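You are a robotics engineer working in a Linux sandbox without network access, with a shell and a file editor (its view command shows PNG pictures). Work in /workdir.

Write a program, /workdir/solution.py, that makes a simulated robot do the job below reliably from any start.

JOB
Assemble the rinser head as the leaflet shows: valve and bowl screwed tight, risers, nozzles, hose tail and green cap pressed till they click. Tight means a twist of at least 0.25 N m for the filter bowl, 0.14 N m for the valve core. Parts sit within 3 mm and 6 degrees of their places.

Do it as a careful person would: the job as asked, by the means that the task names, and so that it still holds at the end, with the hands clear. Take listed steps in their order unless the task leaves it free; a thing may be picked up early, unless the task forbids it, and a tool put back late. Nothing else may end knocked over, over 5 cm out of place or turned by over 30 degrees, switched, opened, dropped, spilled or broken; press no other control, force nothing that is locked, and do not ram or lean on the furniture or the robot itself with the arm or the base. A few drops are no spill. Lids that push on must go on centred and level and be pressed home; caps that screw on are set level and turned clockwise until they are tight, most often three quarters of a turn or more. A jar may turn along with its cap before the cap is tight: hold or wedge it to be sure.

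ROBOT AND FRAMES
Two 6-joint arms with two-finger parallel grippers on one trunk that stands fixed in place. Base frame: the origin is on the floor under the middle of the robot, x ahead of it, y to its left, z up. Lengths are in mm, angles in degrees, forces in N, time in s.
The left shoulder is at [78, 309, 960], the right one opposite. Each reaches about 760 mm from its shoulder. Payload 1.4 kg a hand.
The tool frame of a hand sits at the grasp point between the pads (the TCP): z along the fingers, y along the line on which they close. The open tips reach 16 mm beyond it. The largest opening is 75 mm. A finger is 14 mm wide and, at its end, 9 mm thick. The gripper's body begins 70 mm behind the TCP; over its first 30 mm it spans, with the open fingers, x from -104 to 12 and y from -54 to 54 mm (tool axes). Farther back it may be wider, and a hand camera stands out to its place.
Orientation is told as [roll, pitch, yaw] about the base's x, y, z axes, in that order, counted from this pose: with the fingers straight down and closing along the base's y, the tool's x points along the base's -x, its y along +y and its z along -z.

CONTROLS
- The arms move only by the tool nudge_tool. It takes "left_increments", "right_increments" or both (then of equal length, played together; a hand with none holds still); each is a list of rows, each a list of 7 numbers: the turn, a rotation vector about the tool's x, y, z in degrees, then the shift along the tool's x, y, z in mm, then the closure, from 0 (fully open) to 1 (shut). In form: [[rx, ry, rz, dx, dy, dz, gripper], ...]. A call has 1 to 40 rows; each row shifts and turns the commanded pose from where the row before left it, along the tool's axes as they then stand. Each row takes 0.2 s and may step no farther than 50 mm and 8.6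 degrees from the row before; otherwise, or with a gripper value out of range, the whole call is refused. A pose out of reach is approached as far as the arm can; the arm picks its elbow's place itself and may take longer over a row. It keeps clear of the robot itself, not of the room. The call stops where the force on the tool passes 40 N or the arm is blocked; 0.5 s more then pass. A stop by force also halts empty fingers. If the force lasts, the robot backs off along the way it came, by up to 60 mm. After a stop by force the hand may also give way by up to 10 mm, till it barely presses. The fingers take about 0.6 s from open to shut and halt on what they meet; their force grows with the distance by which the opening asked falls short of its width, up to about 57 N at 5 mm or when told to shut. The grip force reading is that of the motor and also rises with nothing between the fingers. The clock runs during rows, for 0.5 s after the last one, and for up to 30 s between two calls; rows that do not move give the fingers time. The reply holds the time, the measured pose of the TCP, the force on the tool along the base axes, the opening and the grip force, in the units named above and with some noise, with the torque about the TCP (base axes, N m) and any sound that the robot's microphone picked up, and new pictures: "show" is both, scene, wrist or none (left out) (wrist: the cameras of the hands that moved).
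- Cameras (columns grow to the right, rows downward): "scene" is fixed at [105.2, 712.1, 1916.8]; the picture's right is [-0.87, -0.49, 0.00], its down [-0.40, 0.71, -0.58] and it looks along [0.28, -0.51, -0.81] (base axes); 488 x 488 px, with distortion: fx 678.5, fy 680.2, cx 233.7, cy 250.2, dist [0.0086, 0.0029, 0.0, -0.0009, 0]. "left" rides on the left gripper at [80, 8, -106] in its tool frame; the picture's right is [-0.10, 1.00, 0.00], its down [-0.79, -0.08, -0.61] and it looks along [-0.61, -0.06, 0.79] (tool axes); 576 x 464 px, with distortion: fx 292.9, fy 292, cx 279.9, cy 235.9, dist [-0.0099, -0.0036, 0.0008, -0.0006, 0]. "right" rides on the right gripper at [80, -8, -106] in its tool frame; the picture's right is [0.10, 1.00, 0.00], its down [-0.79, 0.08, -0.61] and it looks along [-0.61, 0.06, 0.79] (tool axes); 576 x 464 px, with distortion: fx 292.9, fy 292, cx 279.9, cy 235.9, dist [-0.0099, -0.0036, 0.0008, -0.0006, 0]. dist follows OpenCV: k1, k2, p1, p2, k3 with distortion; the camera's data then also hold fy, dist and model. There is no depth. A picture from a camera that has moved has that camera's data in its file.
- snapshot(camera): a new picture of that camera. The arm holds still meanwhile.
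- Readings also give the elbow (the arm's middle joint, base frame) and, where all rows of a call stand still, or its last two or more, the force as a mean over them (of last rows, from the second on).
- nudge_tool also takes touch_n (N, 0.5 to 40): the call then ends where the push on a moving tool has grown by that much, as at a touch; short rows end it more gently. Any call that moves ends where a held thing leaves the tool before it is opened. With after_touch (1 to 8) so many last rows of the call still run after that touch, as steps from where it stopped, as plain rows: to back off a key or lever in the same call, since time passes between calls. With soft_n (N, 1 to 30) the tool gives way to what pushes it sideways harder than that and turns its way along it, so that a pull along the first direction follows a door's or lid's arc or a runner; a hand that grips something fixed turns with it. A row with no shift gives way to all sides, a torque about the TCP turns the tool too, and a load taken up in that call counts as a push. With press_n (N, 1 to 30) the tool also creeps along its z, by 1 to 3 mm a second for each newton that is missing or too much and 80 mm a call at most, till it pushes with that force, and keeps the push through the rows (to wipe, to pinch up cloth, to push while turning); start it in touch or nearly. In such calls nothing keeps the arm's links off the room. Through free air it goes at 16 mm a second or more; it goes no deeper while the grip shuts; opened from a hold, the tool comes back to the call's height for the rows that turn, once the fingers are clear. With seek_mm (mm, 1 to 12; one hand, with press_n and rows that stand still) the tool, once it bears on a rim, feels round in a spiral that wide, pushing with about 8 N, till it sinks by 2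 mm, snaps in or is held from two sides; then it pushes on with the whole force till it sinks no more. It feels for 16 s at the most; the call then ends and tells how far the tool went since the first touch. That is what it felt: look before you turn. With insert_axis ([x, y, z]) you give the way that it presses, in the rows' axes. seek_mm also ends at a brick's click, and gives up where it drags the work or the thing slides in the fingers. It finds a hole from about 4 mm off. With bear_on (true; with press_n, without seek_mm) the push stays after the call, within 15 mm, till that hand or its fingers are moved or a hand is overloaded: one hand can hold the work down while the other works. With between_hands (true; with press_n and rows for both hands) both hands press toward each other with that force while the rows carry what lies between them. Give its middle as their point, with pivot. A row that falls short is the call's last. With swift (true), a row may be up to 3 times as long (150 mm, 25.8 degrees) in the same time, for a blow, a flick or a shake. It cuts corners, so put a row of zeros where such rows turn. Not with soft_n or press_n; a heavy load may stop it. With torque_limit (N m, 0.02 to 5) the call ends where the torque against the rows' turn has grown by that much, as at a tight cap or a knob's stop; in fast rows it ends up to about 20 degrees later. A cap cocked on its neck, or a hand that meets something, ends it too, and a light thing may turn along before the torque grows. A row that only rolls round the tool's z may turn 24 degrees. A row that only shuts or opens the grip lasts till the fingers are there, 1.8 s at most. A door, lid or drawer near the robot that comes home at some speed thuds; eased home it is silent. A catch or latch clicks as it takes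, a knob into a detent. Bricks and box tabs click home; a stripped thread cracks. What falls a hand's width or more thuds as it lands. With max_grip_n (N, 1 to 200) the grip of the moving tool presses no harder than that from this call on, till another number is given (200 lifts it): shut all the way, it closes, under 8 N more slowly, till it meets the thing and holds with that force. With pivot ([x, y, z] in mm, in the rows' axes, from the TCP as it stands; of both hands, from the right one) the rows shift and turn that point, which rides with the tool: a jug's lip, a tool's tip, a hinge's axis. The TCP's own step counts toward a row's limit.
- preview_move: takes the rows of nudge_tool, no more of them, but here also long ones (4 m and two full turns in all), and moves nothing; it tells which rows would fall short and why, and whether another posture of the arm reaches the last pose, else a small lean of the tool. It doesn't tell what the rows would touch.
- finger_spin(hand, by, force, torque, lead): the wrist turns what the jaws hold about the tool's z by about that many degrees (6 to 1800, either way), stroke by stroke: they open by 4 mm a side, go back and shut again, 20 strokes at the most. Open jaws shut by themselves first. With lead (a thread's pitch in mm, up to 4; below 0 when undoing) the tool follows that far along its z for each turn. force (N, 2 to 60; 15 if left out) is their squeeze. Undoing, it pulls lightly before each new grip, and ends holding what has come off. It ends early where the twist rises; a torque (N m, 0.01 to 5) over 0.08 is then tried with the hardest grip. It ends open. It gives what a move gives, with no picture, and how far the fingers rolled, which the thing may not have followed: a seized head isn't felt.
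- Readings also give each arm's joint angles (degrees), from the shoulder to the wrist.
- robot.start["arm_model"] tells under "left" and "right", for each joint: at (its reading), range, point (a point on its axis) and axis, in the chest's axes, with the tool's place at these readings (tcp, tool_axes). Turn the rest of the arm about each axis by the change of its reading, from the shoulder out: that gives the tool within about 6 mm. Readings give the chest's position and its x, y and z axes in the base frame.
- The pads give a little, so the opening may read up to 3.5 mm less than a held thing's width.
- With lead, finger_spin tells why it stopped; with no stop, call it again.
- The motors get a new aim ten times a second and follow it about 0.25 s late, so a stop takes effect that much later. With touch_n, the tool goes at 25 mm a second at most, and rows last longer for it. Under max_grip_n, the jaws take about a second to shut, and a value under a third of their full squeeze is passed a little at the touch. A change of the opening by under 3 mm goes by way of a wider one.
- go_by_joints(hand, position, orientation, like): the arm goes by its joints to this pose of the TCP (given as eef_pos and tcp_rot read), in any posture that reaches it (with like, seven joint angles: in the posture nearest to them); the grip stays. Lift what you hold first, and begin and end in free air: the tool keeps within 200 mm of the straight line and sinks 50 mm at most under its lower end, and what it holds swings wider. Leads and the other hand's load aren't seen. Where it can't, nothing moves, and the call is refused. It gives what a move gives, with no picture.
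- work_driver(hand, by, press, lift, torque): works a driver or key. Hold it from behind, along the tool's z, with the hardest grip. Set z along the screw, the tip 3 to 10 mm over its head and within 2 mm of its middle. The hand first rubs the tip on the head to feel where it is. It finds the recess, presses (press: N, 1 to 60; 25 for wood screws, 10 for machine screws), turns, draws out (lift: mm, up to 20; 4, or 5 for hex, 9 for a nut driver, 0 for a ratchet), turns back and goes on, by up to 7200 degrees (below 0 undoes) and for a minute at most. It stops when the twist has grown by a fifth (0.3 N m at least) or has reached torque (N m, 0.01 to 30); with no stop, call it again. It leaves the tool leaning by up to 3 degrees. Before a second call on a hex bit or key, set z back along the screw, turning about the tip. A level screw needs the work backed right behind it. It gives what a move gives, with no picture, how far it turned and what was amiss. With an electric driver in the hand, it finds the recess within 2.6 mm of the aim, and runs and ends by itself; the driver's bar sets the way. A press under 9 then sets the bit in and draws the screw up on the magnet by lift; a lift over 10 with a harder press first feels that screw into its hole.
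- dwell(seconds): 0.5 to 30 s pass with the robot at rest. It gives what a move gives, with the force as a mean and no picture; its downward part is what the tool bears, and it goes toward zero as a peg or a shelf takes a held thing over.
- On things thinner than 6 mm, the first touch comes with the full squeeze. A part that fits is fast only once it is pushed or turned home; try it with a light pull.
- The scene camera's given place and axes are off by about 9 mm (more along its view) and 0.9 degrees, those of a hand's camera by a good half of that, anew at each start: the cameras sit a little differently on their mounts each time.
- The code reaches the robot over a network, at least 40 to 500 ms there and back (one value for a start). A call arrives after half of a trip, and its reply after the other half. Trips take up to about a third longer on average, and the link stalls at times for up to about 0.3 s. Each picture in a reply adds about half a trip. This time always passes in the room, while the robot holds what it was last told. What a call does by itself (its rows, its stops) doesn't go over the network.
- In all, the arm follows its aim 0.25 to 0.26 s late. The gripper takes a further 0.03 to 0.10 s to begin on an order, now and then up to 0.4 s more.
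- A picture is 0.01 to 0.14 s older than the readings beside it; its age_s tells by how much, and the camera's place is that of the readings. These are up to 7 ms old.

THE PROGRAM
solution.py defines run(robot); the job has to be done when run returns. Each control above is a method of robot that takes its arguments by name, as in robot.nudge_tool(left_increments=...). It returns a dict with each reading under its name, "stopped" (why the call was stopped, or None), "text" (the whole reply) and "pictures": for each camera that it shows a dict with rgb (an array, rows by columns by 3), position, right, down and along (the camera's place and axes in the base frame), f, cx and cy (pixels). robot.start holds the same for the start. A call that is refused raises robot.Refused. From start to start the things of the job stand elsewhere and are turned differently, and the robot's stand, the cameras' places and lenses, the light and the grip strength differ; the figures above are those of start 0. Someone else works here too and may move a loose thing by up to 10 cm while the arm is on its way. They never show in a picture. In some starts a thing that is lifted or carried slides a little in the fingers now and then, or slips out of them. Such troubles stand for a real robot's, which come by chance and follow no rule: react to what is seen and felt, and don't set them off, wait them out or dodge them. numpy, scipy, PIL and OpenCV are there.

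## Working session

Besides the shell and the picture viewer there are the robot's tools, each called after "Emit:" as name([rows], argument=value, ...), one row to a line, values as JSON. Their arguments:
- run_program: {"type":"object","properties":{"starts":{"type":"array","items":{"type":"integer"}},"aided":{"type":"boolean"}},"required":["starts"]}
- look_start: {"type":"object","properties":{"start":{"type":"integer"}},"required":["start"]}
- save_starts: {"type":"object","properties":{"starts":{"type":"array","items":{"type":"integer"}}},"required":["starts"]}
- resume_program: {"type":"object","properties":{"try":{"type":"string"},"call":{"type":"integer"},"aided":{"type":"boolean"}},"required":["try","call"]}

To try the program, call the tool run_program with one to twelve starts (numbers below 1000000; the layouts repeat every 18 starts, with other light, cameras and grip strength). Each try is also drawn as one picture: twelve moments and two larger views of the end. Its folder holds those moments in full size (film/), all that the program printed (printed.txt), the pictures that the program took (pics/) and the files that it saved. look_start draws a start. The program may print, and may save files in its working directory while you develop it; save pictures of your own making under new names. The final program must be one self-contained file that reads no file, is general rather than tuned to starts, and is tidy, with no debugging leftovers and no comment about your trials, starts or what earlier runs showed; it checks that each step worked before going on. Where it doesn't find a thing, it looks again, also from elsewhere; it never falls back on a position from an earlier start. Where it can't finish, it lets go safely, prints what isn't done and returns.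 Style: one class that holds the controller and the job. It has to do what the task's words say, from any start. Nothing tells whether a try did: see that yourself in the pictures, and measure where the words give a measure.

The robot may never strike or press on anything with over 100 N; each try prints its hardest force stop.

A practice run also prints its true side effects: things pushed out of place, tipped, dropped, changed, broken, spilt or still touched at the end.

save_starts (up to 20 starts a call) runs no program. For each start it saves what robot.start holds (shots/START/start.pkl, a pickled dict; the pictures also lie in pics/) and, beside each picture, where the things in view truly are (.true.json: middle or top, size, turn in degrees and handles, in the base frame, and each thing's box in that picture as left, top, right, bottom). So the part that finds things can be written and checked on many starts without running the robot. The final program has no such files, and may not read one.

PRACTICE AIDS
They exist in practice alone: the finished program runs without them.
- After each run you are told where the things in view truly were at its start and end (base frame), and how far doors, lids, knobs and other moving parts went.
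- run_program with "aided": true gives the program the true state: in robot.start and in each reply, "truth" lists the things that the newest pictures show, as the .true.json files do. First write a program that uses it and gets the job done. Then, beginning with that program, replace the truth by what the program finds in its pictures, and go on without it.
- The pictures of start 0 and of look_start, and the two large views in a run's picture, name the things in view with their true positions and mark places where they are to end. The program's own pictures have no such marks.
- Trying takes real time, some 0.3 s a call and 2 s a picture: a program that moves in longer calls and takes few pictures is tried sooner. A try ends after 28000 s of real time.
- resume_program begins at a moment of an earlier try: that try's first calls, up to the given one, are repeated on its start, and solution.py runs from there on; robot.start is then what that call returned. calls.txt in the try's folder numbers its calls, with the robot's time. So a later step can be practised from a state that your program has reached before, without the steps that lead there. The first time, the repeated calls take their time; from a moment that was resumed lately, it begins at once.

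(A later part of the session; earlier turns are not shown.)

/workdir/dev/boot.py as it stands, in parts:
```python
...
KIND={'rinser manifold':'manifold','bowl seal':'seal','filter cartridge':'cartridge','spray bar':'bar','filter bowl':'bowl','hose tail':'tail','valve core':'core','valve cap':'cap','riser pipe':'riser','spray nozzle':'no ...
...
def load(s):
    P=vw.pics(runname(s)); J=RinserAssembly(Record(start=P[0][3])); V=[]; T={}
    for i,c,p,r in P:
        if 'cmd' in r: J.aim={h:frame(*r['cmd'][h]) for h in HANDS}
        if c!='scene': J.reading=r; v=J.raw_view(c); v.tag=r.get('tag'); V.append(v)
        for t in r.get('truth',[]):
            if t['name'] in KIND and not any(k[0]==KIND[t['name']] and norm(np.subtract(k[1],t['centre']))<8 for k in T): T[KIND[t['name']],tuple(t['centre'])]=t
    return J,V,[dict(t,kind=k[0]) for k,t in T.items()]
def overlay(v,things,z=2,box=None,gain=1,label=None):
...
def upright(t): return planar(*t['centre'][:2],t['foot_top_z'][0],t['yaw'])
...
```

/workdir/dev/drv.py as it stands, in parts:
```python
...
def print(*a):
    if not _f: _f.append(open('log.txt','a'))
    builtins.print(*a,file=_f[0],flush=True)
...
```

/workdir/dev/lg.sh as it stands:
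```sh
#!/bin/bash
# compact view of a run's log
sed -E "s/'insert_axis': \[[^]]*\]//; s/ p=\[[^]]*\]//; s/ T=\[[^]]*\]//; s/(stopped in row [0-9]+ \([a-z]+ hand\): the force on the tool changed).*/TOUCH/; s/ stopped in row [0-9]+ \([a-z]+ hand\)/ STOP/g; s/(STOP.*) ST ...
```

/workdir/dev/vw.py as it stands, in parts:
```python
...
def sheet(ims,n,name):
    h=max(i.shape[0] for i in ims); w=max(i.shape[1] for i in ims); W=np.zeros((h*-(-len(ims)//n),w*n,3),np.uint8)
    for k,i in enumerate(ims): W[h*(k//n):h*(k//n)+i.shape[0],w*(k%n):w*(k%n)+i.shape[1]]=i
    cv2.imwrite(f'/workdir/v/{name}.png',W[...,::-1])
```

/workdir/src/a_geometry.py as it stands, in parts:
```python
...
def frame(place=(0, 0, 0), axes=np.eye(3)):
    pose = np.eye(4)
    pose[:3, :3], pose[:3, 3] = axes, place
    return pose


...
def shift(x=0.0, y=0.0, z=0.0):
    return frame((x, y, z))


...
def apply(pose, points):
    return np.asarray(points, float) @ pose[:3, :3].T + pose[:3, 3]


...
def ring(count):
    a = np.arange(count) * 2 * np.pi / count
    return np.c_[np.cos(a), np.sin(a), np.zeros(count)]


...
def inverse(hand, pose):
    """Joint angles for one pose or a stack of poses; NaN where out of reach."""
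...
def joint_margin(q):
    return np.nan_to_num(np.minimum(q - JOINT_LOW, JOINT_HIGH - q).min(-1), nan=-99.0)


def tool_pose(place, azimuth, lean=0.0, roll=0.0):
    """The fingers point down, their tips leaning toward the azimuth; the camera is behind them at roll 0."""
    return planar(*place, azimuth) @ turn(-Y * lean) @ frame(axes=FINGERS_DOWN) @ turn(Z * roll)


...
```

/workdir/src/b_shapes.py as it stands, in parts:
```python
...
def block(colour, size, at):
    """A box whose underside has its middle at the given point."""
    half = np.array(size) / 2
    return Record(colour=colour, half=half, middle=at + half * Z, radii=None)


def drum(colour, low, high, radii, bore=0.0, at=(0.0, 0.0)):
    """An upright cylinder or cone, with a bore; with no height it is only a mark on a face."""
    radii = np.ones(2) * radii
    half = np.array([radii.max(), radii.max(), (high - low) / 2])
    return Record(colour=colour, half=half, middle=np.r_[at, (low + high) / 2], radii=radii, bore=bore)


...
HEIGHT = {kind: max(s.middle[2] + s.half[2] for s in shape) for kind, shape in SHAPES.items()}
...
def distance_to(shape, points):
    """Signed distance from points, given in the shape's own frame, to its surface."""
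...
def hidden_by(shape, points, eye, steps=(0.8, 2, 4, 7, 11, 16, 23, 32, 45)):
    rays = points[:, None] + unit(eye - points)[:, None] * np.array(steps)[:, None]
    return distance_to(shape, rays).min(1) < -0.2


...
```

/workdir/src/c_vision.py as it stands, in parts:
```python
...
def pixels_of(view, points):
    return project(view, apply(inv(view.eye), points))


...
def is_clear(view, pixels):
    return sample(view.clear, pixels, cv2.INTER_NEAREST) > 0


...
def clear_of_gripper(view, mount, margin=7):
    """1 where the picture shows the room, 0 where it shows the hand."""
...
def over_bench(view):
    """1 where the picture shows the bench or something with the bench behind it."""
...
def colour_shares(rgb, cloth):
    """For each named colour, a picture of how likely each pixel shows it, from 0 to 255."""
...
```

```bash
cd /workdir; ls runs; bash dev/lg.sh 011_start4 200 | grep -v "^\[" | head -120
```

```text
002_start0
003_start0
003_start10
003_start2
004_start10
005_start11
005_start3
005_start6
006_start0
006_start1
006_start2
006_start3
006_start4
006_start5
006_start6
006_start7
006_start8
007_start10
007_start11
007_start12
007_start13
007_start14
007_start15
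007_start16
007_start17
007_start9
008_start0
008_start4
009_start0
009_start4
010_start0
010_start4
011_start13
011_start16
011_start3
011_start4
011_start6
011_start8

CHECKPOINT survey call 18
MOVE cartridge right final True lean 0.0 0.0 to [ 458.31 -340.67  764.6 ] grasp [ 0.  0. 48.]
  look [-0.96  1.35 -1.1 ] score 1.41
  ## look cartridge mine [468.  -82.6 768.9] tilt 0.0 true [469.0, -84.0, 770.0] 0 yaw -96.0 foot on deck [-189.9  -33.6  -24.6]
  miss [ 1.79 -1.06 -0.77]
  in hand [ 0.05  0.36  1.04  0.54 -0.16 -0.02] q 0.59 125
  ## lifted cartridge mine [468.4 -80.7 813.3] tilt 0.3 true [470.0, -82.0, 815.0] 0 yaw -96.0 foot on deck [-192.   -32.7   20.4]
  in hand [-0.53 -0.09  0.64 -0.24  0.04  0.01] q 0.68 manifold [ 0.15 -0.52 -1.22 -0.16 -0.31 -0.12] q 0.82 413
  ## hover cartridge mine [ 457.7 -340.5  831.7] tilt 0.5 true [457.0, -341.0, 835.0] 1 yaw -116.0 foot on deck [ 67.3 -36.7  40.4]
  foot [ 66.6 -35.3  17. ] want [ 68. -35.]
  foot [ 69.5 -33.9  -2.6]
  ## lowered cartridge mine [ 458.7 -341.8  791.2] tilt 0.6 true [458.0, -341.0, 794.0] 0 yaw -116.0 foot on deck [ 67.3 -35.7  -0.6]
  push 5 [ 69.1 -33.8  -3. ]
  push 10 [ 68.8 -33.9  -3.6]
  push 15 [ 69.5 -34.   -4.4]
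  foot [ 69.4 -34.   -4.3]
  ## pushed cartridge mine [ 458.6 -341.9  789.5] tilt 0.4 true [458.0, -341.0, 794.0] 0 yaw -116.0 foot on deck [ 67.3 -35.7  -0.6]
  foot [ 69.  -34.2  -2.6]
  ## released cartridge mine [ 458.4 -341.4  791.2] tilt 0.4 true [458.0, -341.0, 794.0] 0 yaw -116.0 foot on deck [ 67.3 -35.7  -0.6]
CHECKPOINT cartridge call 37
MOVE bowl right final True lean 30.0 30.0 to [ 458.31 -340.67  768.6 ] grasp [-1.5  0.  48.6]
  look [-3.38  0.57  2.84] score 1.38
  ## look bowl mine [575.6 -19.4 783.8] tilt 0.0 true [579.0, -20.0, 781.0] 0 yaw -145.0 foot on deck [-257.7   74.1  -15.6]
  miss [ 0.11  0.09 -3.17]
  in hand [ 0.71 -0.08 -1.69 -0.04  0.71  0.03] q 0.57 106
  ## lifted bowl mine [572.8 -20.4 825.5] tilt 1.0 true [577.0, -20.0, 822.0] 0 yaw -145.0 foot on deck [-257.7   72.1   25.4]
  in hand [ 0.17  0.15  0.01  0.2  -0.44 -0.12] q 0.61 manifold [ 0.76 -0.67 -0.04 -0.26  0.03 -0.34] q 0.74 349
  ## hover bowl mine [ 457.7 -342.8  879.1] tilt 0.6 true [461.0, -344.0, 874.0] 0 yaw 165.0 foot on deck [ 70.2 -32.6  77.4]
  foot [ 68.2 -33.1  64.8] want [ 68. -35.]
  foot [ 68.1 -37.6  11.6]
  ## lowered bowl mine [ 454.9 -341.   808.3] tilt 0.4 true [459.0, -342.0, 804.0] 0 yaw 166.0 foot on deck [ 68.3 -34.6   7.4]
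  push 4 [ 67.2 -37.9  12.2]
  foot [ 67.9 -37.9  12.1]
  ## pushed bowl mine [ 454.6 -340.9  808.8] tilt 0.2 true [459.0, -342.0, 804.0] 0 yaw 166.0 foot on deck [ 68.3 -34.6   7.4]
  foot [ 68.3 -38.4  12.4]
CHECKPOINT bowl on call 52
  stroke 0 0 -90
   turn -25 lag 1.0 twist -0.00 [ 67.9 -38.   11.7]
   turn -50 lag 1.2 twist 0.04 [ 67.4 -37.   11.3]
   turn -75 lag 1.0 twist 0.05 [ 66.4 -37.   11.2]
   turn -90 lag 1.2 twist 0.08 [ 65.6 -35.9  11. ]
  foot [ 67.  -35.5  11.3]
  ## stroke bowl mine [ 457.1 -340.1  808. ] tilt 0.4 true [459.0, -342.0, 804.0] 0 yaw 77.0 foot on deck [ 68.3 -34.6   7.4]
  stroke 1 100 0
   turn 75 lag -0.4 twist 0.05 [ 68.7 -34.9  12.7]
   turn 50 lag -0.3 twist 0.02 [ 69.  -34.9  12.2]
   turn 25 lag -0.9 twist 0.02 [ 69.4 -35.4  11.9]
   turn 0 lag -0.5 twist 0.08 [ 69.8 -36.5  11.4]
  foot [ 71.  -35.9  12.2]
  ## stroke bowl mine [ 456.3 -343.6  808.9] tilt 1.0 true [459.0, -342.0, 804.0] 0 yaw -23.0 foot on deck [ 68.3 -34.6   7.4]
  stroke 2 100 0
   turn 75 lag -0.1 twist 0.03 [ 69.2 -34.7  11.6]
   turn 50 lag 0.4 twist 0.02 [ 69.5 -34.5  11.5]
   turn 25 lag 0.6 twist 0.03 [ 70.3 -35.3  11.2]
   turn 0 lag 0.6 twist -0.00 [ 70.5 -36.6  10.7]
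  foot [ 71.1 -36.3  11.2]
  ## stroke bowl mine [ 456.1 -343.6  807.8] tilt 1.1 true [459.0, -342.0, 803.0] 0 yaw -122.0 foot on deck [ 68.3 -34.6   6.4]
  stroke 3 100 0
   turn 75 lag -0.5 twist 0.04 [ 70.4 -32.3  11.1]
   turn 50 lag 0.3 twist 0.09 [ 71.7 -33.2  10.9]
   turn 25 lag -0.1 twist 0.02 [ 72.3 -35.3  10.4]
   turn 0 lag 0.4 twist 0.08 [ 72.9 -37.4  10.1]
  foot [ 74.7 -36.9  10.7]
  ## stroke bowl mine [ 455.4 -346.9  807.4] tilt 1.6 true [459.0, -342.0, 803.0] 0 yaw 138.0 foot on deck [ 68.3 -34.6   6.4]
  stroke 4 100 -5
   turn 75 lag 0.5 twist 0.01 [ 71.7 -30.6  10.3]
   turn 50 lag 0.2 twist -0.05 [ 73.8 -32.2  10.3]
   turn 25 lag 0.4 twist 0.01 [ 74.8 -35.    9.8]
   turn 0 lag 0.5 twist 0.05 [ 75.5 -38.6   9.4]
  foot [ 75.4 -37.5  10.1]
  ## stroke bowl mine [ 454.9 -347.6  806.8] tilt 1.8 true [458.0, -342.0, 802.0] 0 yaw 39.0 foot on deck [ 68.3 -35.6   5.4]
  stroke 5 100 -5
   turn 75 lag 0.0 twist 0.05 [ 73.4 -27.6  10.5]
   turn 50 lag 0.1 twist 0.07 [ 76.6 -30.3  10.4]
   turn 25 lag 0.3 twist 0.03 [ 78.4 -34.4  10.5]
   turn 0 lag 0.6 twist 0.03 [ 79.  -39.5   9.9]
  foot [ 79.5 -39.3  10.8]
  ## stroke bowl mine [ 453.3 -351.2  807.4] tilt 2.7 true [458.0, -342.0, 802.0] 0 yaw -60.0 foot on deck [ 68.3 -35.6   5.4]
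  stroke 6 100 -5
   turn 75 lag 0.4 twist 0.06 [ 73.6 -27.    9.9]
   turn 50 lag -0.3 twist 0.03 [ 77.4 -29.8   9.7]
   turn 25 lag -0.3 twist 0.01 [ 79.4 -34.1   9.4]
   turn 0 lag 0.5 twist 0.05 [ 79.7 -39.7   8.9]
  foot [ 80.7 -39.    9.8]
  ## stroke bowl mine [ 453.5 -352.3  806.5] tilt 2.8 true [458.0, -342.0, 802.0] 0 yaw -160.0 foot on deck [ 68.3 -35.6   5.4]
  stroke 7 100 -5
   turn 75 lag 0.3 twist 0.04 [ 74.6 -25.4   8.3]
   turn 50 lag 0.4 twist 0.03 [ 78.5 -28.8   8.5]
   turn 25 lag -0.1 twist 0.00 [ 80.8 -34.2   8.3]
   turn 0 lag 0.6 twist 0.05 [ 80.7 -40.2   7.6]
  foot [ 81.5 -39.2   8.5]
  ## stroke bowl mine [ 453.3 -352.9  805.1] tilt 3.0 true [458.0, -342.0, 801.0] 0 yaw 100.0 foot on deck [ 68.3 -35.6   4.4]
  stroke 8 100 -5
   turn 75 lag -0.2 twist 0.01 [ 75.4 -22.9   7.4]
   turn 50 lag -0.4 twist 0.01 [ 80.8 -26.9   7.3]
   turn 25 lag 0.1 twist 0.03 [ 83.8 -33.5   7. ]
   turn 0 lag 0.1 twist -0.08 [ 84.4 -40.8   6.8]
  foot [ 83.5 -40.3   7.3]
  ## stroke bowl mine [ 452.2 -354.5  804. ] tilt 3.8 true [458.0, -342.0, 801.0] 0 yaw 0.0 foot on deck [ 68.3 -35.6   4.4]
  stroke 9 100 -5
   turn 75 lag -0.3 twist 0.07 [ 75.2 -23.4   6.5]
   turn 50 lag -0.1 twist 0.05 [ 80.5 -27.2   6.5]
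   turn 25 lag -0.1 twist 0.04 [ 83.1 -33.6   6.3]
   turn 0 lag 0.5 twist -0.01 [ 83.4 -40.4   5.6]
  foot [ 83.8 -39.7   6.7]
  ## stroke bowl mine [ 452.8 -354.7  803.3] tilt 3.9 true [458.0, -342.0, 800.0] 0 yaw -99.0 foot on deck [ 68.3 -35.6   3.4]
  ## released bowl mine [ 452.8 -354.7  803.3] tilt 3.9 true [458.0, -342.0, 800.0] 0 yaw -99.0 foot on deck [ 68.3 -35.6   3.4]
CHECKPOINT bowl call 151
cpu 24 rss 296
```

```bash
cd /workdir; bash dev/lg.sh 011_start8 160 | grep -v "^\[" | grep "##\|MOVE\|stroke" | sed -E 's/mine.*true/true/' | tail -28; echo ======; bash dev/lg.sh 011_start6 200 | grep -v "^\[\|   turn" | sed -E 's/mine.*true/true/' | grep -v "^  foot" | tail -70; grep -n "heard" runs/011_start{3,6}/log.txt | cut -c1-260
```

```text
  ## released cartridge true [475.0, -274.0, 794.0] 0 yaw 68.0 foot on deck [ 69.2 -35.7  -0.6]
MOVE bowl right final True lean 0.0 0.0 to [ 475.43 -275.19  768.6 ] grasp [ 0.  0. 49.]
  ## look bowl true [470.0, -58.0, 781.0] 0 yaw -82.0 foot on deck [  47.8 -250.7  -15.6]
  ## lifted bowl true [470.0, -59.0, 822.0] 0 yaw -82.0 foot on deck [  47.9 -249.7   25.4]
  ## hover bowl true [481.0, -277.0, 875.0] 1 yaw -173.0 foot on deck [ 63.6 -32.   78.4]
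  ## lowered bowl true [476.0, -274.0, 804.0] 0 yaw -172.0 foot on deck [ 68.2 -35.6   7.4]
  ## pushed bowl true [476.0, -274.0, 804.0] 0 yaw -172.0 foot on deck [ 68.2 -35.6   7.4]
  stroke 0 0 -110
  ## stroke bowl true [476.0, -274.0, 804.0] 0 yaw 79.0 foot on deck [ 68.2 -35.6   7.4]
  stroke 1 100 0
  ## stroke bowl true [476.0, -275.0, 804.0] 0 yaw -21.0 foot on deck [ 68.3 -34.6   7.4]
  stroke 2 100 -5
  ## stroke bowl true [476.0, -275.0, 803.0] 0 yaw -121.0 foot on deck [ 68.3 -34.6   6.4]
  stroke 3 100 -5
  ## stroke bowl true [476.0, -274.0, 803.0] 0 yaw 138.0 foot on deck [ 68.2 -35.6   6.4]
  stroke 4 100 0
  ## stroke bowl true [476.0, -274.0, 802.0] 0 yaw 39.0 foot on deck [ 67.2 -35.5   5.4]
  stroke 5 100 -5
  ## stroke bowl true [476.0, -275.0, 802.0] 0 yaw -61.0 foot on deck [ 67.3 -34.5   5.4]
  stroke 6 100 -5
  ## stroke bowl true [476.0, -275.0, 802.0] 0 yaw -161.0 foot on deck [ 67.3 -34.5   5.4]
  stroke 7 100 0
  ## stroke bowl true [475.0, -275.0, 801.0] 0 yaw 98.0 foot on deck [ 68.3 -34.6   4.4]
  stroke 8 100 0
  ## stroke bowl true [475.0, -275.0, 801.0] 0 yaw -2.0 foot on deck [ 68.3 -34.6   4.4]
  stroke 9 100 0
  ## stroke bowl true [475.0, -275.0, 800.0] 0 yaw -102.0 foot on deck [ 68.3 -34.6   3.4]
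  ## released bowl true [475.0, -275.0, 800.0] 0 yaw -103.0 foot on deck [ 68.3 -34.6   3.4]
======
  ## stroke core true [542.0, -249.0, 780.0] 0 yaw -86.0 foot on deck [-22.6 -34.6  -4.6]
  stroke 2 100 0
  ## stroke core true [542.0, -249.0, 780.0] 0 yaw 174.0 foot on deck [-22.6 -34.6  -4.6]
  stroke 3 100 0
  ## stroke core true [542.0, -249.0, 779.0] 0 yaw 75.0 foot on deck [-22.6 -34.6  -5.6]
  stroke 4 100 0
  ## stroke core true [542.0, -249.0, 779.0] 0 yaw -26.0 foot on deck [-22.6 -34.6  -5.6]
  stroke 5 100 0
  ## stroke core true [542.0, -248.0, 779.0] 0 yaw -51.0 foot on deck [-21.6 -34.6  -5.6]
  stroke 6 0 0
  ## stroke core true [542.0, -248.0, 779.0] 0 yaw -48.0 foot on deck [-21.6 -34.6  -5.6]
  stroke 7 0 0
  ## stroke core true [542.0, -248.0, 779.0] 0 yaw -48.0 foot on deck [-21.6 -34.6  -5.6]
  stroke 8 0 0
  ## stroke core true [542.0, -248.0, 779.0] 0 yaw -45.0 foot on deck [-21.6 -34.6  -5.6]
  stroke 9 0 0
  ## stroke core true [542.0, -248.0, 779.0] 0 yaw -41.0 foot on deck [-21.6 -34.6  -5.6]
  stroke 10 0 0
  ## stroke core true [542.0, -248.0, 779.0] 0 yaw -60.0 foot on deck [-21.6 -34.6  -5.6]
  stroke 11 0 0
  ## stroke core true [542.0, -248.0, 779.0] 0 yaw -59.0 foot on deck [-21.6 -34.6  -5.6]
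  ## released core true [542.0, -248.0, 779.0] 0 yaw -59.0 foot on deck [-21.6 -34.6  -5.6]
CHECKPOINT core call 122
MOVE cap right final True lean 23.0 23.0 to [ 541.89 -247.98  789.  ] grasp [-2.68  0.   20.47]
  look [-4.58  1.1   2.69] score 1.71
  ## look cap true [494.0, 47.0, 759.0] 0 yaw -2.0 foot on deck [274.2   8.2 -16.1]
  miss [ 3.37  0.47 -2.96]
  in hand [-0.19  0.06  1.6   0.12 -0.48 -0.07] q 0.71 65
  ## lifted cap true [490.0, 46.0, 799.0] 1 yaw -3.0 foot on deck [273.3  12.2  23.9]
  in hand [-0.89  0.07  1.22 -0.12 -0.66  0.03] q 0.68 manifold [-1.93  1.15 -0.56  0.31  0.23 -0.27] q 0.73 460
  ## hover cap true [540.0, -252.0, 830.0] 1 yaw -42.0 foot on deck [-25.6 -32.6  54.9]
  ## lowered cap true [543.0, -249.0, 802.0] 1 yaw -43.0 foot on deck [-22.6 -35.6  26.9]
  push 5 [-20.1 -34.8  26.3]
  push 8 [-21.1 -34.4  25.4]
  push 11 [-22.  -33.1  23.9]
  push 14 [-21.9 -32.8  22.4]
  push 17 [-21.1 -31.8  21.3]
  push 20 [-19.7 -31.   20.5]
  push 24 [-22.1 -28.4  18. ]
  ## pushed cap true [542.0, -248.0, 800.0] 0 yaw -43.0 foot on deck [-21.6 -34.6  24.9]
  ## released cap true [542.0, -248.0, 800.0] 0 yaw -43.0 foot on deck [-21.6 -34.6  24.9]
CHECKPOINT cap call 145
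MOVE tail left final False lean 30.0 30.0 to [414.   28.  765.6] grasp [-1.5  0.  21.6]
  look [-1.96  0.42 -0.38] score 1.46
  ## look tail true [623.0, 130.0, 763.0] 0 yaw 72.0 foot on deck [ 354.9 -122.2  -24.6]
  miss [ 0.71 -3.73  5.67]
  in hand [-1.58  0.09  3.5  -0.16  5.57  0.1 ] q 0.70 49
  ## lifted tail true [622.0, 133.0, 805.0] 1 yaw 72.0 foot on deck [ 357.9 -121.3   17.4]
  put dz 0.8636177440575921
  ## released tail true [414.0, 36.0, 789.0] 0 yaw 22.0 foot on deck [264.6  88.4   1.4]
MOVE tail right final True lean 7.0 8.0 to [ 542.85 -315.97  753.  ] grasp [-0.39  0.   37.97]
  look [-2.04  7.25  0.67] score 1.48
  ## look tail true [414.0, 36.0, 789.0] 0 yaw 22.0 foot on deck [264.6  88.4   1.4]
  miss [ 0.66 -2.47 -6.23]
  in hand [-0.94  0.04 -2.43  0.27 -0.42 -0.04] q 0.59 41
  ## lifted tail true [414.0, 32.0, 833.0] 1 yaw 23.0 foot on deck [260.6  88.5  45.4]
  in hand [-0.   -0.02 -1.57  0.1   1.34 -0.02] q 0.55 manifold [-0.79  0.7  -1.2   0.1   0.48  0.06] q 0.64 524
  ## hover tail true [545.0, -318.0, 815.0] 1 yaw -17.0 foot on deck [-91.6 -36.4  27.4]
  ## lowered tail true [545.0, -315.0, 790.0] 3 yaw -17.0 foot on deck [-88.6 -36.5   2.4]
  push 5 [-89.8 -35.3   3.8]
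  push 8 [-89.1 -35.3   3.4]
  push 11 [-90.3 -34.5   2.5]
  push 14 [-89.6 -34.7   1.6]
  push 17 [-88.8 -34.3   1. ]
  push 20 [-89.4 -33.9  -0. ]
  push 24 [-89.2 -33.3  -1.1]
  ## pushed tail true [544.0, -315.0, 790.0] 3 yaw -16.0 foot on deck [-88.6 -35.5   2.4]
  ## released tail true [519.0, -332.0, 774.0] 90 yaw -64.0 foot on deck [-105.2  -10.2  -13.6]
CHECKPOINT tail call 180
cpu 30 rss 247
runs/011_start3/log.txt:273:[168] 351.5 set_gap<release r2  p=[395.3, -335.1, 816.8] F=[0.1, 0.2, 0.0] T=[-0.01, 0.03, -0.01] g=47.9/0.1  heard: thud
runs/011_start3/log.txt:274:[169] 353.3 slide<release r6 {'show': 'wrist'} p=[394.7, -335.8, 872.7] F=[-0.8, -0.2, -0.3] T=[0.0, -0.01, 0.03] g=47.9/0.1  heard: thud
runs/011_start3/log.txt:296:[180] 382.1 slide<seat_it r14  p=[411.7, -268.6, 789.6] F=[0.6, -0.2, 1.1] T=[-0.08, 0.02, -0.03] g=18.2/51.9  heard: snap
runs/011_start6/log.txt:215:[137] 287.5 push<seat_it r3  p=[534.2, -250.0, 815.7] F=[2.0, -0.8, 12.9] T=[-0.13, -0.2, 0.01] g=32.3/56.1  heard: snap
```

```bash
cd /workdir; cat > /tmp/m.py <<'E'
exec(open('/workdir/dev/boot.py').read())
for s in range(18):
    J,V,T=pickle.load(open(f'cache/{s}.pkl','rb'))
    M=[t for t in T if t['kind']=='manifold'][0]; B=[t for t in T if t['kind']=='board'][0]
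    P=upright(M); out=[]
    for name,xy,z in (('neck',NECK,DECK+52),('boss',VALVE_BOSS,DECK+20),('hose',HOSE_PORT,DECK+20)):
        p=apply(P,[*xy,z]); best=[]
        for h in HANDS:
            A=np.arange(-180,180,5); Q=inverse(h,np.array([tool_pose(p,a) for a in A])); m=joint_margin(Q)
            best.append(int((m>4).sum()*5))
        out.append(f'{name} {p[:2].round()} {best}')
    print(s,M['centre'][:2],M['yaw'],'B',B['centre'][:2],B['yaw'],*out)
E
python /tmp/m.py
```

```text
0 [489.0, -247.0] 141.0 B [490.0, 140.0] -90.0 neck [ 458. -177.] [0, 240] boss [ 528. -234.] [0, 240] hose [ 581. -276.] [0, 60]
1 [510.0, -194.0] 88.0 B [490.0, 240.0] -90.0 neck [ 547. -127.] [0, 55] boss [ 544. -217.] [0, 150] hose [ 542. -285.] [0, 200]
2 [503.0, -102.0] -174.0 B [490.0, 240.0] -90.0 neck [432. -74.] [30, 240] boss [521. -65.] [0, 70] hose [589. -58.] [0, 0]
3 [432.0, -364.0] -101.0 B [490.0, 90.0] -90.0 neck [ 385. -424.] [0, 240] boss [ 402. -336.] [0, 240] hose [ 415. -269.] [0, 245]
4 [496.0, -275.0] -92.0 B [490.0, 90.0] -90.0 neck [ 459. -342.] [0, 240] boss [ 462. -252.] [0, 240] hose [ 464. -184.] [0, 240]
5 [530.0, -190.0] -13.0 B [490.0, 140.0] -90.0 neck [ 588. -239.] [0, 15] boss [ 501. -219.] [0, 235] hose [ 434. -204.] [0, 240]
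6 [507.0, -227.0] 91.0 B [490.0, 140.0] -90.0 neck [ 541. -158.] [0, 100] boss [ 542. -248.] [0, 175] hose [ 544. -316.] [0, 190]
7 [549.0, -292.0] -95.0 B [464.0, 51.0] -89.0 neck [ 508. -357.] [0, 240] boss [ 516. -267.] [0, 235] hose [ 522. -199.] [0, 240]
8 [548.0, -301.0] -173.0 B [490.0, 40.0] -90.0 neck [ 476. -275.] [0, 240] boss [ 566. -264.] [0, 95] hose [ 633. -255.] [0, 0]
9 [535.0, -195.0] 119.0 B [490.0, 240.0] -90.0 neck [ 533. -119.] [0, 85] boss [ 576. -197.] [0, 45] hose [ 609. -257.] [0, 0]
10 [522.0, -254.0] 55.0 B [490.0, 90.0] -90.0 neck [ 590. -218.] [0, 5] boss [ 538. -292.] [0, 235] hose [ 499. -348.] [0, 240]
11 [424.0, -115.0] 94.0 B [490.0, 190.0] -90.0 neck [454. -45.] [40, 240] boss [ 460. -135.] [0, 240] hose [ 465. -202.] [0, 240]
12 [546.0, -124.0] -180.0 B [477.0, 195.0] -89.0 neck [478. -89.] [0, 240] boss [568. -89.] [0, 0] hose [636. -89.] [0, 0]
13 [474.0, -157.0] -11.0 B [490.0, 190.0] -90.0 neck [ 534. -204.] [0, 160] boss [ 446. -187.] [0, 240] hose [ 379. -174.] [0, 240]
14 [554.0, -306.0] -126.0 B [490.0, 90.0] -90.0 neck [ 486. -340.] [0, 235] boss [ 539. -268.] [0, 230] hose [ 579. -213.] [0, 45]
15 [478.0, -149.0] 85.0 B [467.0, 212.0] -96.0 neck [519. -84.] [0, 80] boss [ 511. -174.] [0, 235] hose [ 505. -242.] [0, 240]
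16 [516.0, -320.0] -94.0 B [513.0, 56.0] -94.0 neck [ 476. -385.] [0, 240] boss [ 483. -296.] [0, 240] hose [ 487. -228.] [0, 235]
17 [523.0, -156.0] -150.0 B [490.0, 190.0] -90.0 neck [ 447. -160.] [0, 235] boss [ 525. -115.] [0, 120] hose [583. -81.] [0, 0]
```

```bash
cd /workdir; ls runs/0{08,09,10,11}*/my/*.pkl | sed 's/.*runs.//' | grep "held\|hover" | tr '\n' ' '; cat dev/shapefit.py; python - <<'E'
exec(open('/workdir/dev/boot.py').read())
J,V,T=pickle.load(open('cache/0.pkl','rb'))
seen=set()
for t in T:
    if t['kind'] not in seen: seen.add(t['kind']); print(t)
E
```

```text
009_start0/my/0023_held_riser.pkl 009_start0/my/0024_hover_riser.pkl 009_start0/my/0038_held_riser.pkl 009_start0/my/0039_hover_riser.pkl 009_start0/my/0054_held_bar.pkl 009_start0/my/0065_held_bar.pkl 009_start0/my/0066_hover_bar.pkl 009_start0/my/0080_held_nozzle.pkl 009_start0/my/0081_hover_nozzle.pkl 009_start0/my/0095_held_nozzle.pkl 009_start0/my/0096_hover_nozzle.pkl 009_start0/my/0111_held_tail.pkl 009_start0/my/0122_held_tail.pkl 009_start0/my/0123_hover_tail.pkl 009_start4/my/0023_held_riser.pkl 009_start4/my/0024_hover_riser.pkl 009_start4/my/0039_held_riser.pkl 009_start4/my/0050_held_riser.pkl 009_start4/my/0051_hover_riser.pkl 009_start4/my/0066_held_bar.pkl 009_start4/my/0077_held_bar.pkl 009_start4/my/0078_hover_bar.pkl 009_start4/my/0092_held_nozzle.pkl 009_start4/my/0093_hover_nozzle.pkl 009_start4/my/0108_held_nozzle.pkl 009_start4/my/0119_held_nozzle.pkl 009_start4/my/0120_hover_nozzle.pkl 009_start4/my/0134_held_tail.pkl 009_start4/my/0135_hover_tail.pkl 011_start3/my/0023_held_core.pkl 011_start3/my/0024_hover_core.pkl 011_start3/my/0152_held_cap.pkl 011_start3/my/0153_hover_cap.pkl 011_start3/my/0175_held_tail.pkl 011_start3/my/0176_hover_tail.pkl 011_start4/my/0023_held_cartridge.pkl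 011_start4/my/0024_hover_cartridge.pkl 011_start4/my/0042_held_bowl.pkl 011_start4/my/0043_hover_bowl.pkl 011_start6/my/0023_held_core.pkl 011_start6/my/0024_hover_core.pkl 011_start6/my/0127_held_cap.pkl 011_start6/my/0128_hover_cap.pkl 011_start6/my/0151_held_tail.pkl 011_start6/my/0162_held_tail.pkl 011_start6/my/0163_hover_tail.pkl 011_start8/my/0023_held_cartridge.pkl 011_start8/my/0024_hover_cartridge.pkl 011_start8/my/0042_held_bowl.pkl 011_start8/my/0043_hover_bowl.pkl def all_edges(shape,eye):
    runs=[(p,t) for s in shape for p,t in edges_of(s,eye)]
    return np.concatenate([r[0] for r in runs]),np.concatenate([r[1] for r in runs])
def refine_shape(make,P,items,fixed=(),iters=4,reach=1.5,dof=range(6),sig=1.0):
    "items: [views, pose]; pose free per item"
    keys=[k for k in P if k not in fixed]; n=len(keys); P={k:v+1e-3*np.pi for k,v in P.items()}; dof=list(dof)
    for it in range(iters):
        H=np.eye(n)/sig**2; g=np.zeros(n); keep=[]; E=[]
        base=make(**P); alts=[make(**{**P,k:P[k]+1e-3}) for k in keys]
        for item in items:
            views,pose=item; Js=[];rs=[];ws=[]
            for v in views:
                at=inv(v.eye)@pose; eye=inv(at)[:3,3]; pts,tan=all_edges(base,eye); px,nn=normals_of(v,at,pts,tan)
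                ok=~hidden_by(base,pts,eye)&is_clear(v,px)
                if ok.sum()<8: continue
                off,w=contrast_edges(v,px[ok],nn[ok],reach); J=[]
                for a in alts:
                    q=all_edges(a,eye)[0]; J.append(((project(v,apply(at,q[ok]))-px[ok])*nn[ok]).sum(1)/1e-3 if len(q)==len(pts) else 0*off)
                for e in np.eye(6)[dof]: J.append(((project(v,apply(at@twist(e*1e-3),pts[ok]))-px[ok])*nn[ok]).sum(1)/1e-3)
                Js.append(np.array(J).T); rs.append(-off); ws.append(w/(1+(off/(reach/3))**2)); E+=list(np.abs(off[w>.5]))
            if not Js: continue
            J=np.vstack(Js); r=np.concatenate(rs); w=np.concatenate(ws); A=J.T@(J*w[:,None]); b=J.T@(w*r); D=inv(A[n:,n:]+np.eye(len(dof))*.05)
            H+=A[:n,:n]-A[:n,n:]@D@A[n:,:n]; g+=b[:n]-A[:n,n:]@D@b[n:]; keep.append((item,D,A[n:,:n],b[n:]))
        d=-np.linalg.solve(H,g)*1.3
        for k,x in zip(keys,d): P[k]+=x
        for item,D,B,b in keep: x=np.zeros(6); x[dof]=-D@(b+B@d); item[1]=item[1]@twist(x)
    print('n',len(keep),'med',np.median(E).round(2),' '.join(f'{k}={P[k]:.2f}' for k in P),flush=True)
    return P
{'name': 'rinser manifold', 'centre': [489.0, -247.0, 760.0], 'size': [240.0, 150.0, 40.0], 'yaw': 141.0, 'tilt': 0, 'foot_top_z': [740.0, 780.0], 'kind': 'manifold'}
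{'name': 'bowl seal', 'centre': [490.0, 140.0, 759.0], 'size': [48.0, 48.0, 4.0], 'yaw': -90.0, 'tilt': 0, 'foot_top_z': [757.0, 761.0], 'kind': 'seal'}
{'name': 'filter cartridge', 'centre': [517.0, 373.0, 770.0], 'size': [30.0, 30.0, 60.0], 'yaw': 96.0, 'tilt': 0, 'foot_top_z': [740.0, 800.0], 'kind': 'cartridge'}
{'name': 'spray bar', 'centre': [560.0, 182.0, 762.0], 'size': [196.0, 26.0, 26.0], 'yaw': -90.0, 'tilt': 0, 'foot_top_z': [749.0, 775.0], 'kind': 'bar'}
{'name': 'filter bowl', 'centre': [645.0, -52.0, 772.0], 'size': [49.0, 49.0, 64.0], 'yaw': 45.0, 'tilt': 0, 'foot_top_z': [740.0, 804.0], 'kind': 'bowl'}
{'name': 'hose tail', 'centre': [454.0, 352.0, 763.0], 'size': [20.0, 20.0, 46.0], 'yaw': 88.0, 'tilt': 0, 'foot_top_z': [740.0, 786.0], 'kind': 'tail'}
{'name': 'valve core', 'centre': [564.0, 11.0, 769.0], 'size': [25.0, 25.0, 40.0], 'yaw': 35.0, 'tilt': 0, 'foot_top_z': [749.0, 789.0], 'kind': 'core'}
{'name': 'valve cap', 'centre': [648.0, 102.0, 750.0], 'size': [34.0, 34.0, 21.0], 'yaw': 176.0, 'tilt': 0, 'foot_top_z': [740.0, 761.0], 'kind': 'cap'}
{'name': 'riser pipe', 'centre': [566.0, 58.0, 779.0], 'size': [16.0, 16.0, 60.0], 'yaw': -80.0, 'tilt': 0, 'foot_top_z': [749.0, 809.0], 'kind': 'riser'}
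{'name': 'spray nozzle', 'centre': [441.0, 73.0, 762.0], 'size': [18.0, 18.0, 25.0], 'yaw': -9.0, 'tilt': 0, 'foot_top_z': [749.0, 774.0], 'kind': 'nozzle'}
{'name': 'rinser parts board', 'centre': [490.0, 140.0, 753.0], 'size': [300.0, 210.0, 26.0], 'yaw': -90.0, 'tilt': 0, 'foot_top_z': [740.0, 766.0], 'kind': 'board'}ls: cannot access 'runs/008*/my/*.pkl': No such file or directory
ls: cannot access 'runs/010*/my/*.pkl': No such file or directory
```

```bash
cd /workdir; cat >> dev/boot.py <<'E'
def load_shot(f,colours=False):
    d,png,things,mount,cloth,truth=pickle.load(open(f,'rb')); v=Record(**d); v.rgb=cv2.imdecode(png,1); v.clear=clear_of_gripper(v,mount); v.mount=mount; v.truth=truth
    if colours: v.colours=colour_shares(v.rgb,cloth); v.bench=over_bench(v)
    return v,things
E
cat > /tmp/a.py <<'E'
exec(open('/workdir/dev/boot.py').read())
ims=[]
for f in '011_start3/my/0024_hover_core 011_start6/my/0023_held_core 011_start3/my/0153_hover_cap 011_start6/my/0128_hover_cap 011_start3/my/0176_hover_tail 011_start6/my/0151_held_tail 009_start0/my/0096_hover_nozzle 009_start4/my/0108_held_nozzle 011_start4/my/0043_hover_bowl 011_start8/my/0042_held_bowl 011_start4/my/0024_hover_cartridge 009_start0/my/0024_hover_riser'.split():
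    v,th=load_shot(f'runs/{f}.pkl'); k,p=th[0]; w=150 if k in('core','cap','tail','nozzle') else 225
    ims.append(overlay(v,[(k,p)],450/w*.85,(apply(p,Z*HEIGHT[k]/2),w),1.3,f[4:]))
vw.sheet(ims,4,'held')
E
python /tmp/a.py
```

```text
(no output)
```

View /workdir/v/held.png

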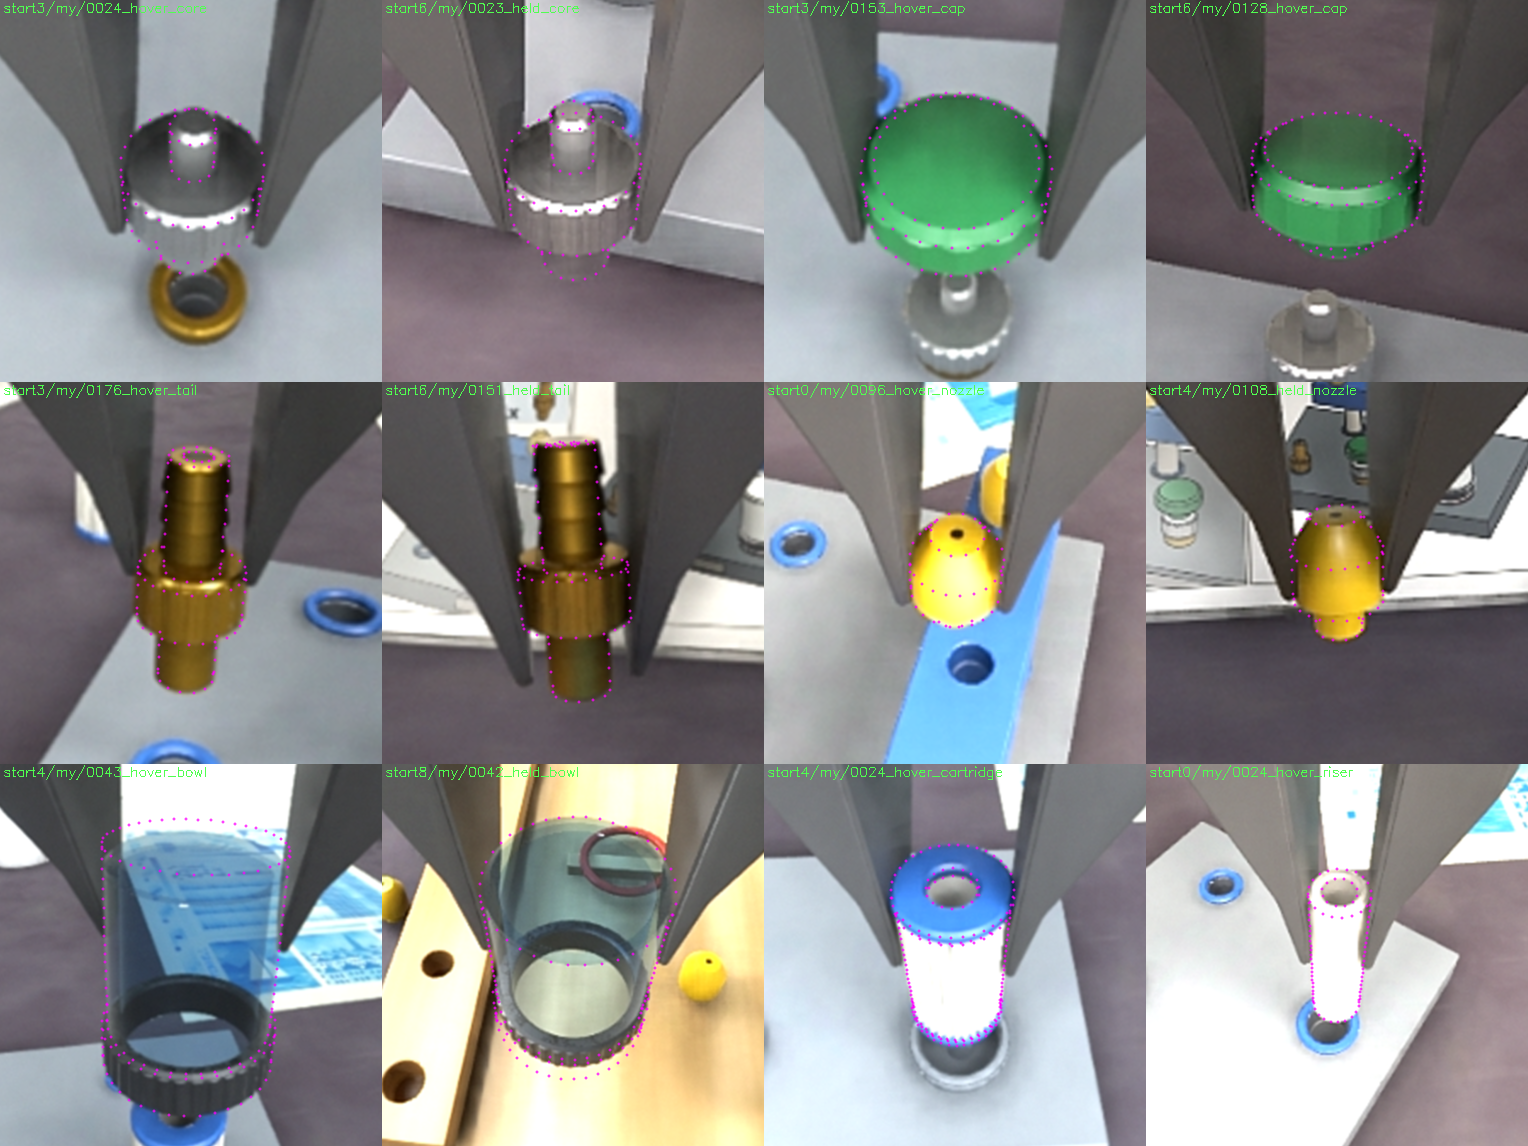

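```bash
cd /workdir; cat > /tmp/a.py <<'E'
exec(open('/workdir/dev/boot.py').read())
ims=[]
for f in '011_start6/my/0024_hover_core 011_start6/my/0127_held_cap 011_start6/my/0162_held_tail 009_start4/my/0108_held_nozzle 011_start4/my/0042_held_bowl 011_start8/my/0043_hover_bowl'.split():
    v,th=load_shot(f'runs/{f}.pkl'); k,p=th[0]; w=110 if k in('core','cap','tail','nozzle') else 200
    ims.append(overlay(v,[],500/w,(apply(p,Z*HEIGHT[k]/2),w),1.5,f[4:]))
vw.sheet(ims,3,'held')
E
python /tmp/a.py
```

```text
(no output)
```

View /workdir/v/held.png

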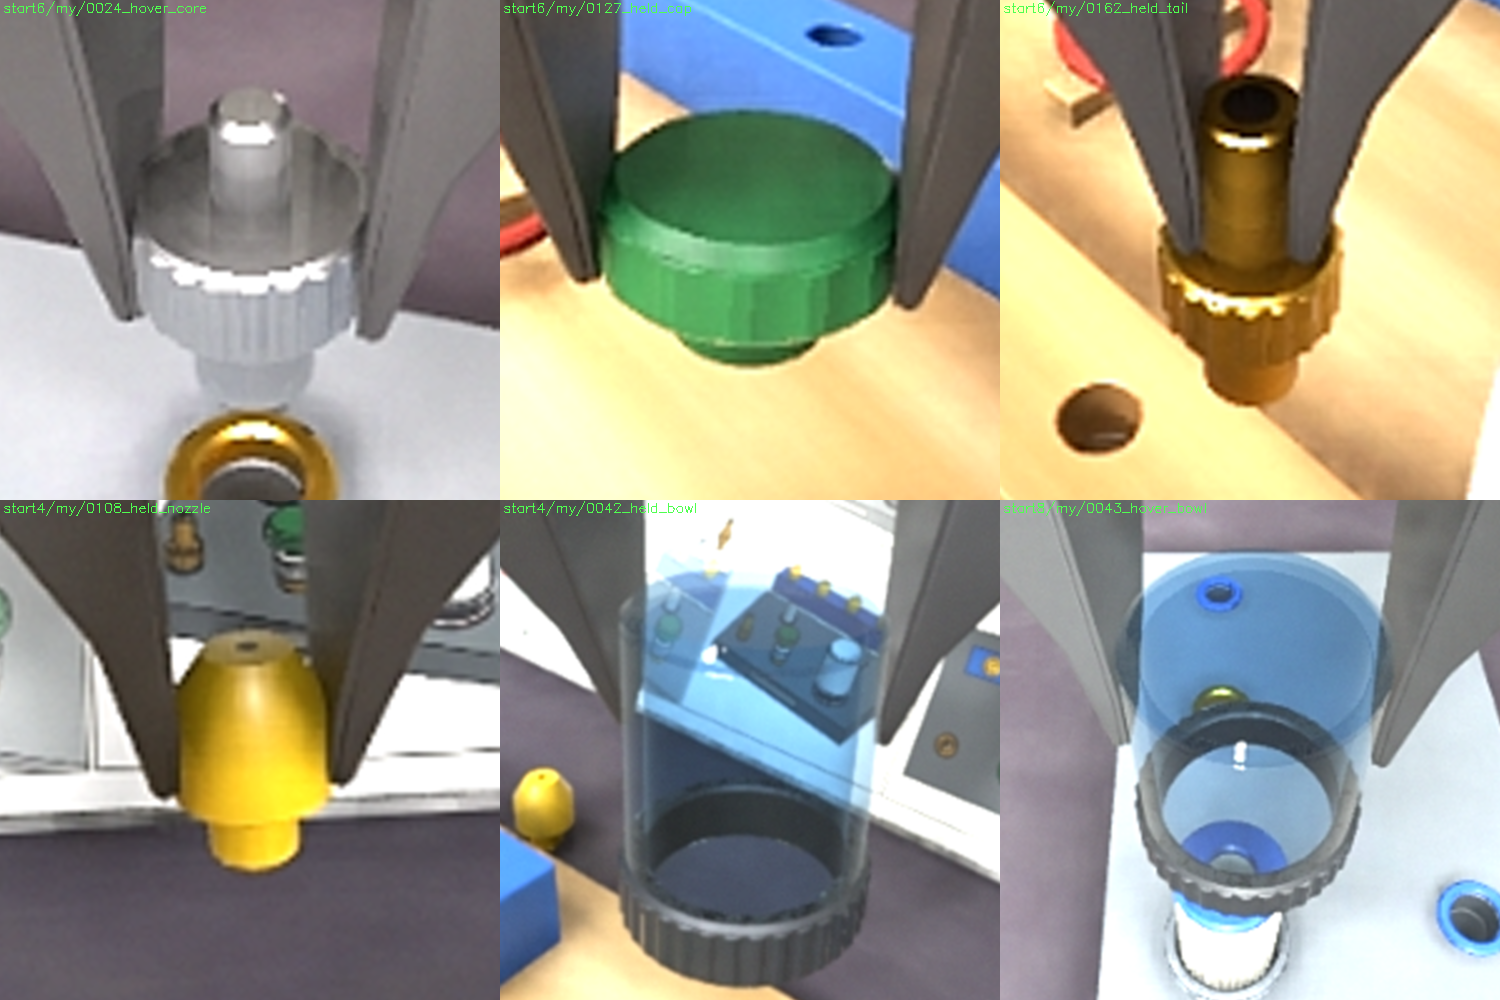

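```bash
cd /workdir; python - <<'E'
import re
p='src/b_shapes.py'; s=open(p).read()
s=s.replace("""    return distance_to(shape, rays).min(1) < -0.2""","""    return distance_to([solid for solid in shape if solid.colour != "glass"], rays).min(1) < -0.2""")
open(p,'w').write(s)
E
cat > dev/prof.py <<'E'
exec(open('/workdir/dev/boot.py').read()); exec(open('/workdir/dev/shapefit.py').read())
MK=dict(
 riser=(lambda R,b,c,r:[drum("white",0,60-c,R,b),drum("white",60-c,60,(R,r),b)],dict(R=8,b=4.8,c=1,r=7),()),
 nozzle=(lambda a,b,r1,R,r2,h:[drum("yellow",0,a,r1),drum("yellow",a,b,R),drum("yellow",b,25,(R,r2)),drum("black",25,25,h)],dict(a=7.5,b=18,r1=5,R=9,r2=5,h=1.2),()),
 core=(lambda a,b,c,r1,R,r2,r3:[drum("steel",0,a,r1),drum("steel",a,b,R),drum("steel",b,c,(R,r2)),drum("steel",c,40,r3)],dict(a=15,b=28,c=29,r1=7,R=12.3,r2=11.3,r3=3.8),()),
 cap=(lambda a,b,r1,R,r2:[drum("green",0,a,r1),drum("green",a,b,R),drum("green",b,21,(R,r2))],dict(a=8,b=18,r1=9,R=16.8,r2=15),()),
 tail=(lambda a,b,r1,R,r2,h:[drum("brass",0,a,r1),drum("brass",a,b,R),drum("brass",b,46,r2,h)],dict(a=14,b=25,r1=6,R=9.8,r2=5.3,h=3),()),
 cartridge=(lambda a,R,r,h:[drum("blue",0,a,R,h),drum("white",a,60-a,r),drum("blue",60-a,60,R,h)],dict(a=3,R=15,r=14.2,h=6.5),()),
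 bowl=(lambda a,b,R,h,r,r2:[drum("black",0,a,R,h),drum("glass",a,b,r),drum("glass",b,64,(r,r2))],dict(a=11,b=60,R=24.3,h=19,r=22,r2=19),()),
 seal=(lambda R,h,a,b:[drum("red",a,b,R,h)],dict(R=24,h=20,a=1,b=3),()),
 bar=(lambda L,W,r,x1,x2:[block("blue",(L,W,26),(0,0,0)),*(drum("navy",26,26,r,0,(x,0)) for x in (-x2,-x1,x1,x2))],dict(L=196,W=26,r=5.2,x1=25,x2=75),()))
def items_of(kind,far=215):
    I=[]
    for f in sorted(glob.glob(f'runs/*/my/*_{kind}.pkl')):
        if 'left' in f: continue
        v,th=load_shot(f); t=[t for t in v.truth or [] if KIND.get(t['name'])==kind]
        if not t: continue
        t=min(t,key=lambda t:norm(t['centre']-apply(th[0][1],Z*HEIGHT[kind]/2)))
        if t['tilt']<3: I.append([[v],th[0][1] if kind!='bowl' else truth_like(t,th[0][1]),'held' in f or 'hover' in f])
    for s in range(18):
        J,V,T=pickle.load(open(f'cache/{s}.pkl','rb'))
        for t in T:
            if t['kind']==kind and t['tilt']==0:
                for v in V:
                    c=np.array(t['centre'])
                    if norm(v.eye[:3,3]-c)<far and is_clear(v,pixels_of(v,c+14*ring(8))).all():
                        I.append([[Record(**{k:x for k,x in vars(v).items() if k not in('colours','bench')})],upright(t),False])
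    return I
def truth_like(t,p): return frame(t['centre'])@shift(z=-HEIGHT['bowl']/2)
if __name__=='__main__':
    for kind in sys.argv[1:]:
        I=items_of(kind); pickle.dump(I,open(f'cache/items_{kind}.pkl','wb')); print(kind,len(I),sum(i[2] for i in I),np.median([norm(i[0][0].eye[:3,3]-i[1][:3,3]) for i in I]))
E
export OMP_NUM_THREADS=1 OPENBLAS_NUM_THREADS=1; time python dev/prof.py riser nozzle core cap tail cartridge bowl seal bar; ls -la cache | head -30
```

```text
riser 54 9 216.0908403527558
nozzle 59 9 210.37691054860898
core 27 4 212.92923284226285
cap 15 4 192.1938419303964
tail 33 10 205.4495235422654
cartridge 23 4 210.5747249258303
bowl 16 4 201.36154824900697
seal 20 0 207.6456220792876
bar 24 6 203.43587995632268
total 2087228
drwxr-xr-x  3 agent agent      4096 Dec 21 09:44 .
drwxr-xr-x 10 agent agent      4096 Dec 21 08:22 ..
-rw-r--r--  1 agent agent  40130574 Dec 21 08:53 0.pkl
-rw-r--r--  1 agent agent  42805559 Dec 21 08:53 1.pkl
-rw-r--r--  1 agent agent  58852981 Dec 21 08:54 10.pkl
-rw-r--r--  1 agent agent  58852980 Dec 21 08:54 11.pkl
-rw-r--r--  1 agent agent  58853471 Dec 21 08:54 12.pkl
-rw-r--r--  1 agent agent  58851937 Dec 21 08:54 13.pkl
-rw-r--r--  1 agent agent  58852453 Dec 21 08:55 14.pkl
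-rw-r--r--  1 agent agent  58852958 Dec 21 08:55 15.pkl
-rw-r--r--  1 agent agent  58852454 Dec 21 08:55 16.pkl
-rw-r--r--  1 agent agent  58852443 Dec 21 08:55 17.pkl
-rw-r--r--  1 agent agent  41469854 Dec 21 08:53 2.pkl
-rw-r--r--  1 agent agent  40130067 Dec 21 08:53 3.pkl
-rw-r--r--  1 agent agent  41467296 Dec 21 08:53 4.pkl
-rw-r--r--  1 agent agent  40131083 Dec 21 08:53 5.pkl
-rw-r--r--  1 agent agent  41468327 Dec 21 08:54 6.pkl
-rw-r--r--  1 agent agent  40131596 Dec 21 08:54 7.pkl
-rw-r--r--  1 agent agent  41469350 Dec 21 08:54 8.pkl
-rw-r--r--  1 agent agent  58852956 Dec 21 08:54 9.pkl
drwxr-xr-x  2 agent agent      4096 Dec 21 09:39 ck
-rw-r--r--  1 agent agent  19647408 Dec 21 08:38 colours.npy
-rw-r--r--  1 agent agent  25708941 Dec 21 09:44 items_bar.pkl
-rw-r--r--  1 agent agent  17137484 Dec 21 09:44 items_bowl.pkl
-rw-r--r--  1 agent agent  16067433 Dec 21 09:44 items_cap.pkl
-rw-r--r--  1 agent agent  24628407 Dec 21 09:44 items_cartridge.pkl
-rw-r--r--  1 agent agent  28909611 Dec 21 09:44 items_core.pkl
-rw-r--r--  1 agent agent  62104591 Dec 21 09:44 items_nozzle.pkl
-rw-r--r--  1 agent agent  54614967 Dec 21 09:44 items_riser.pkl
real	0m11.243s
user	0m2.616s
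sys	0m8.269s
```

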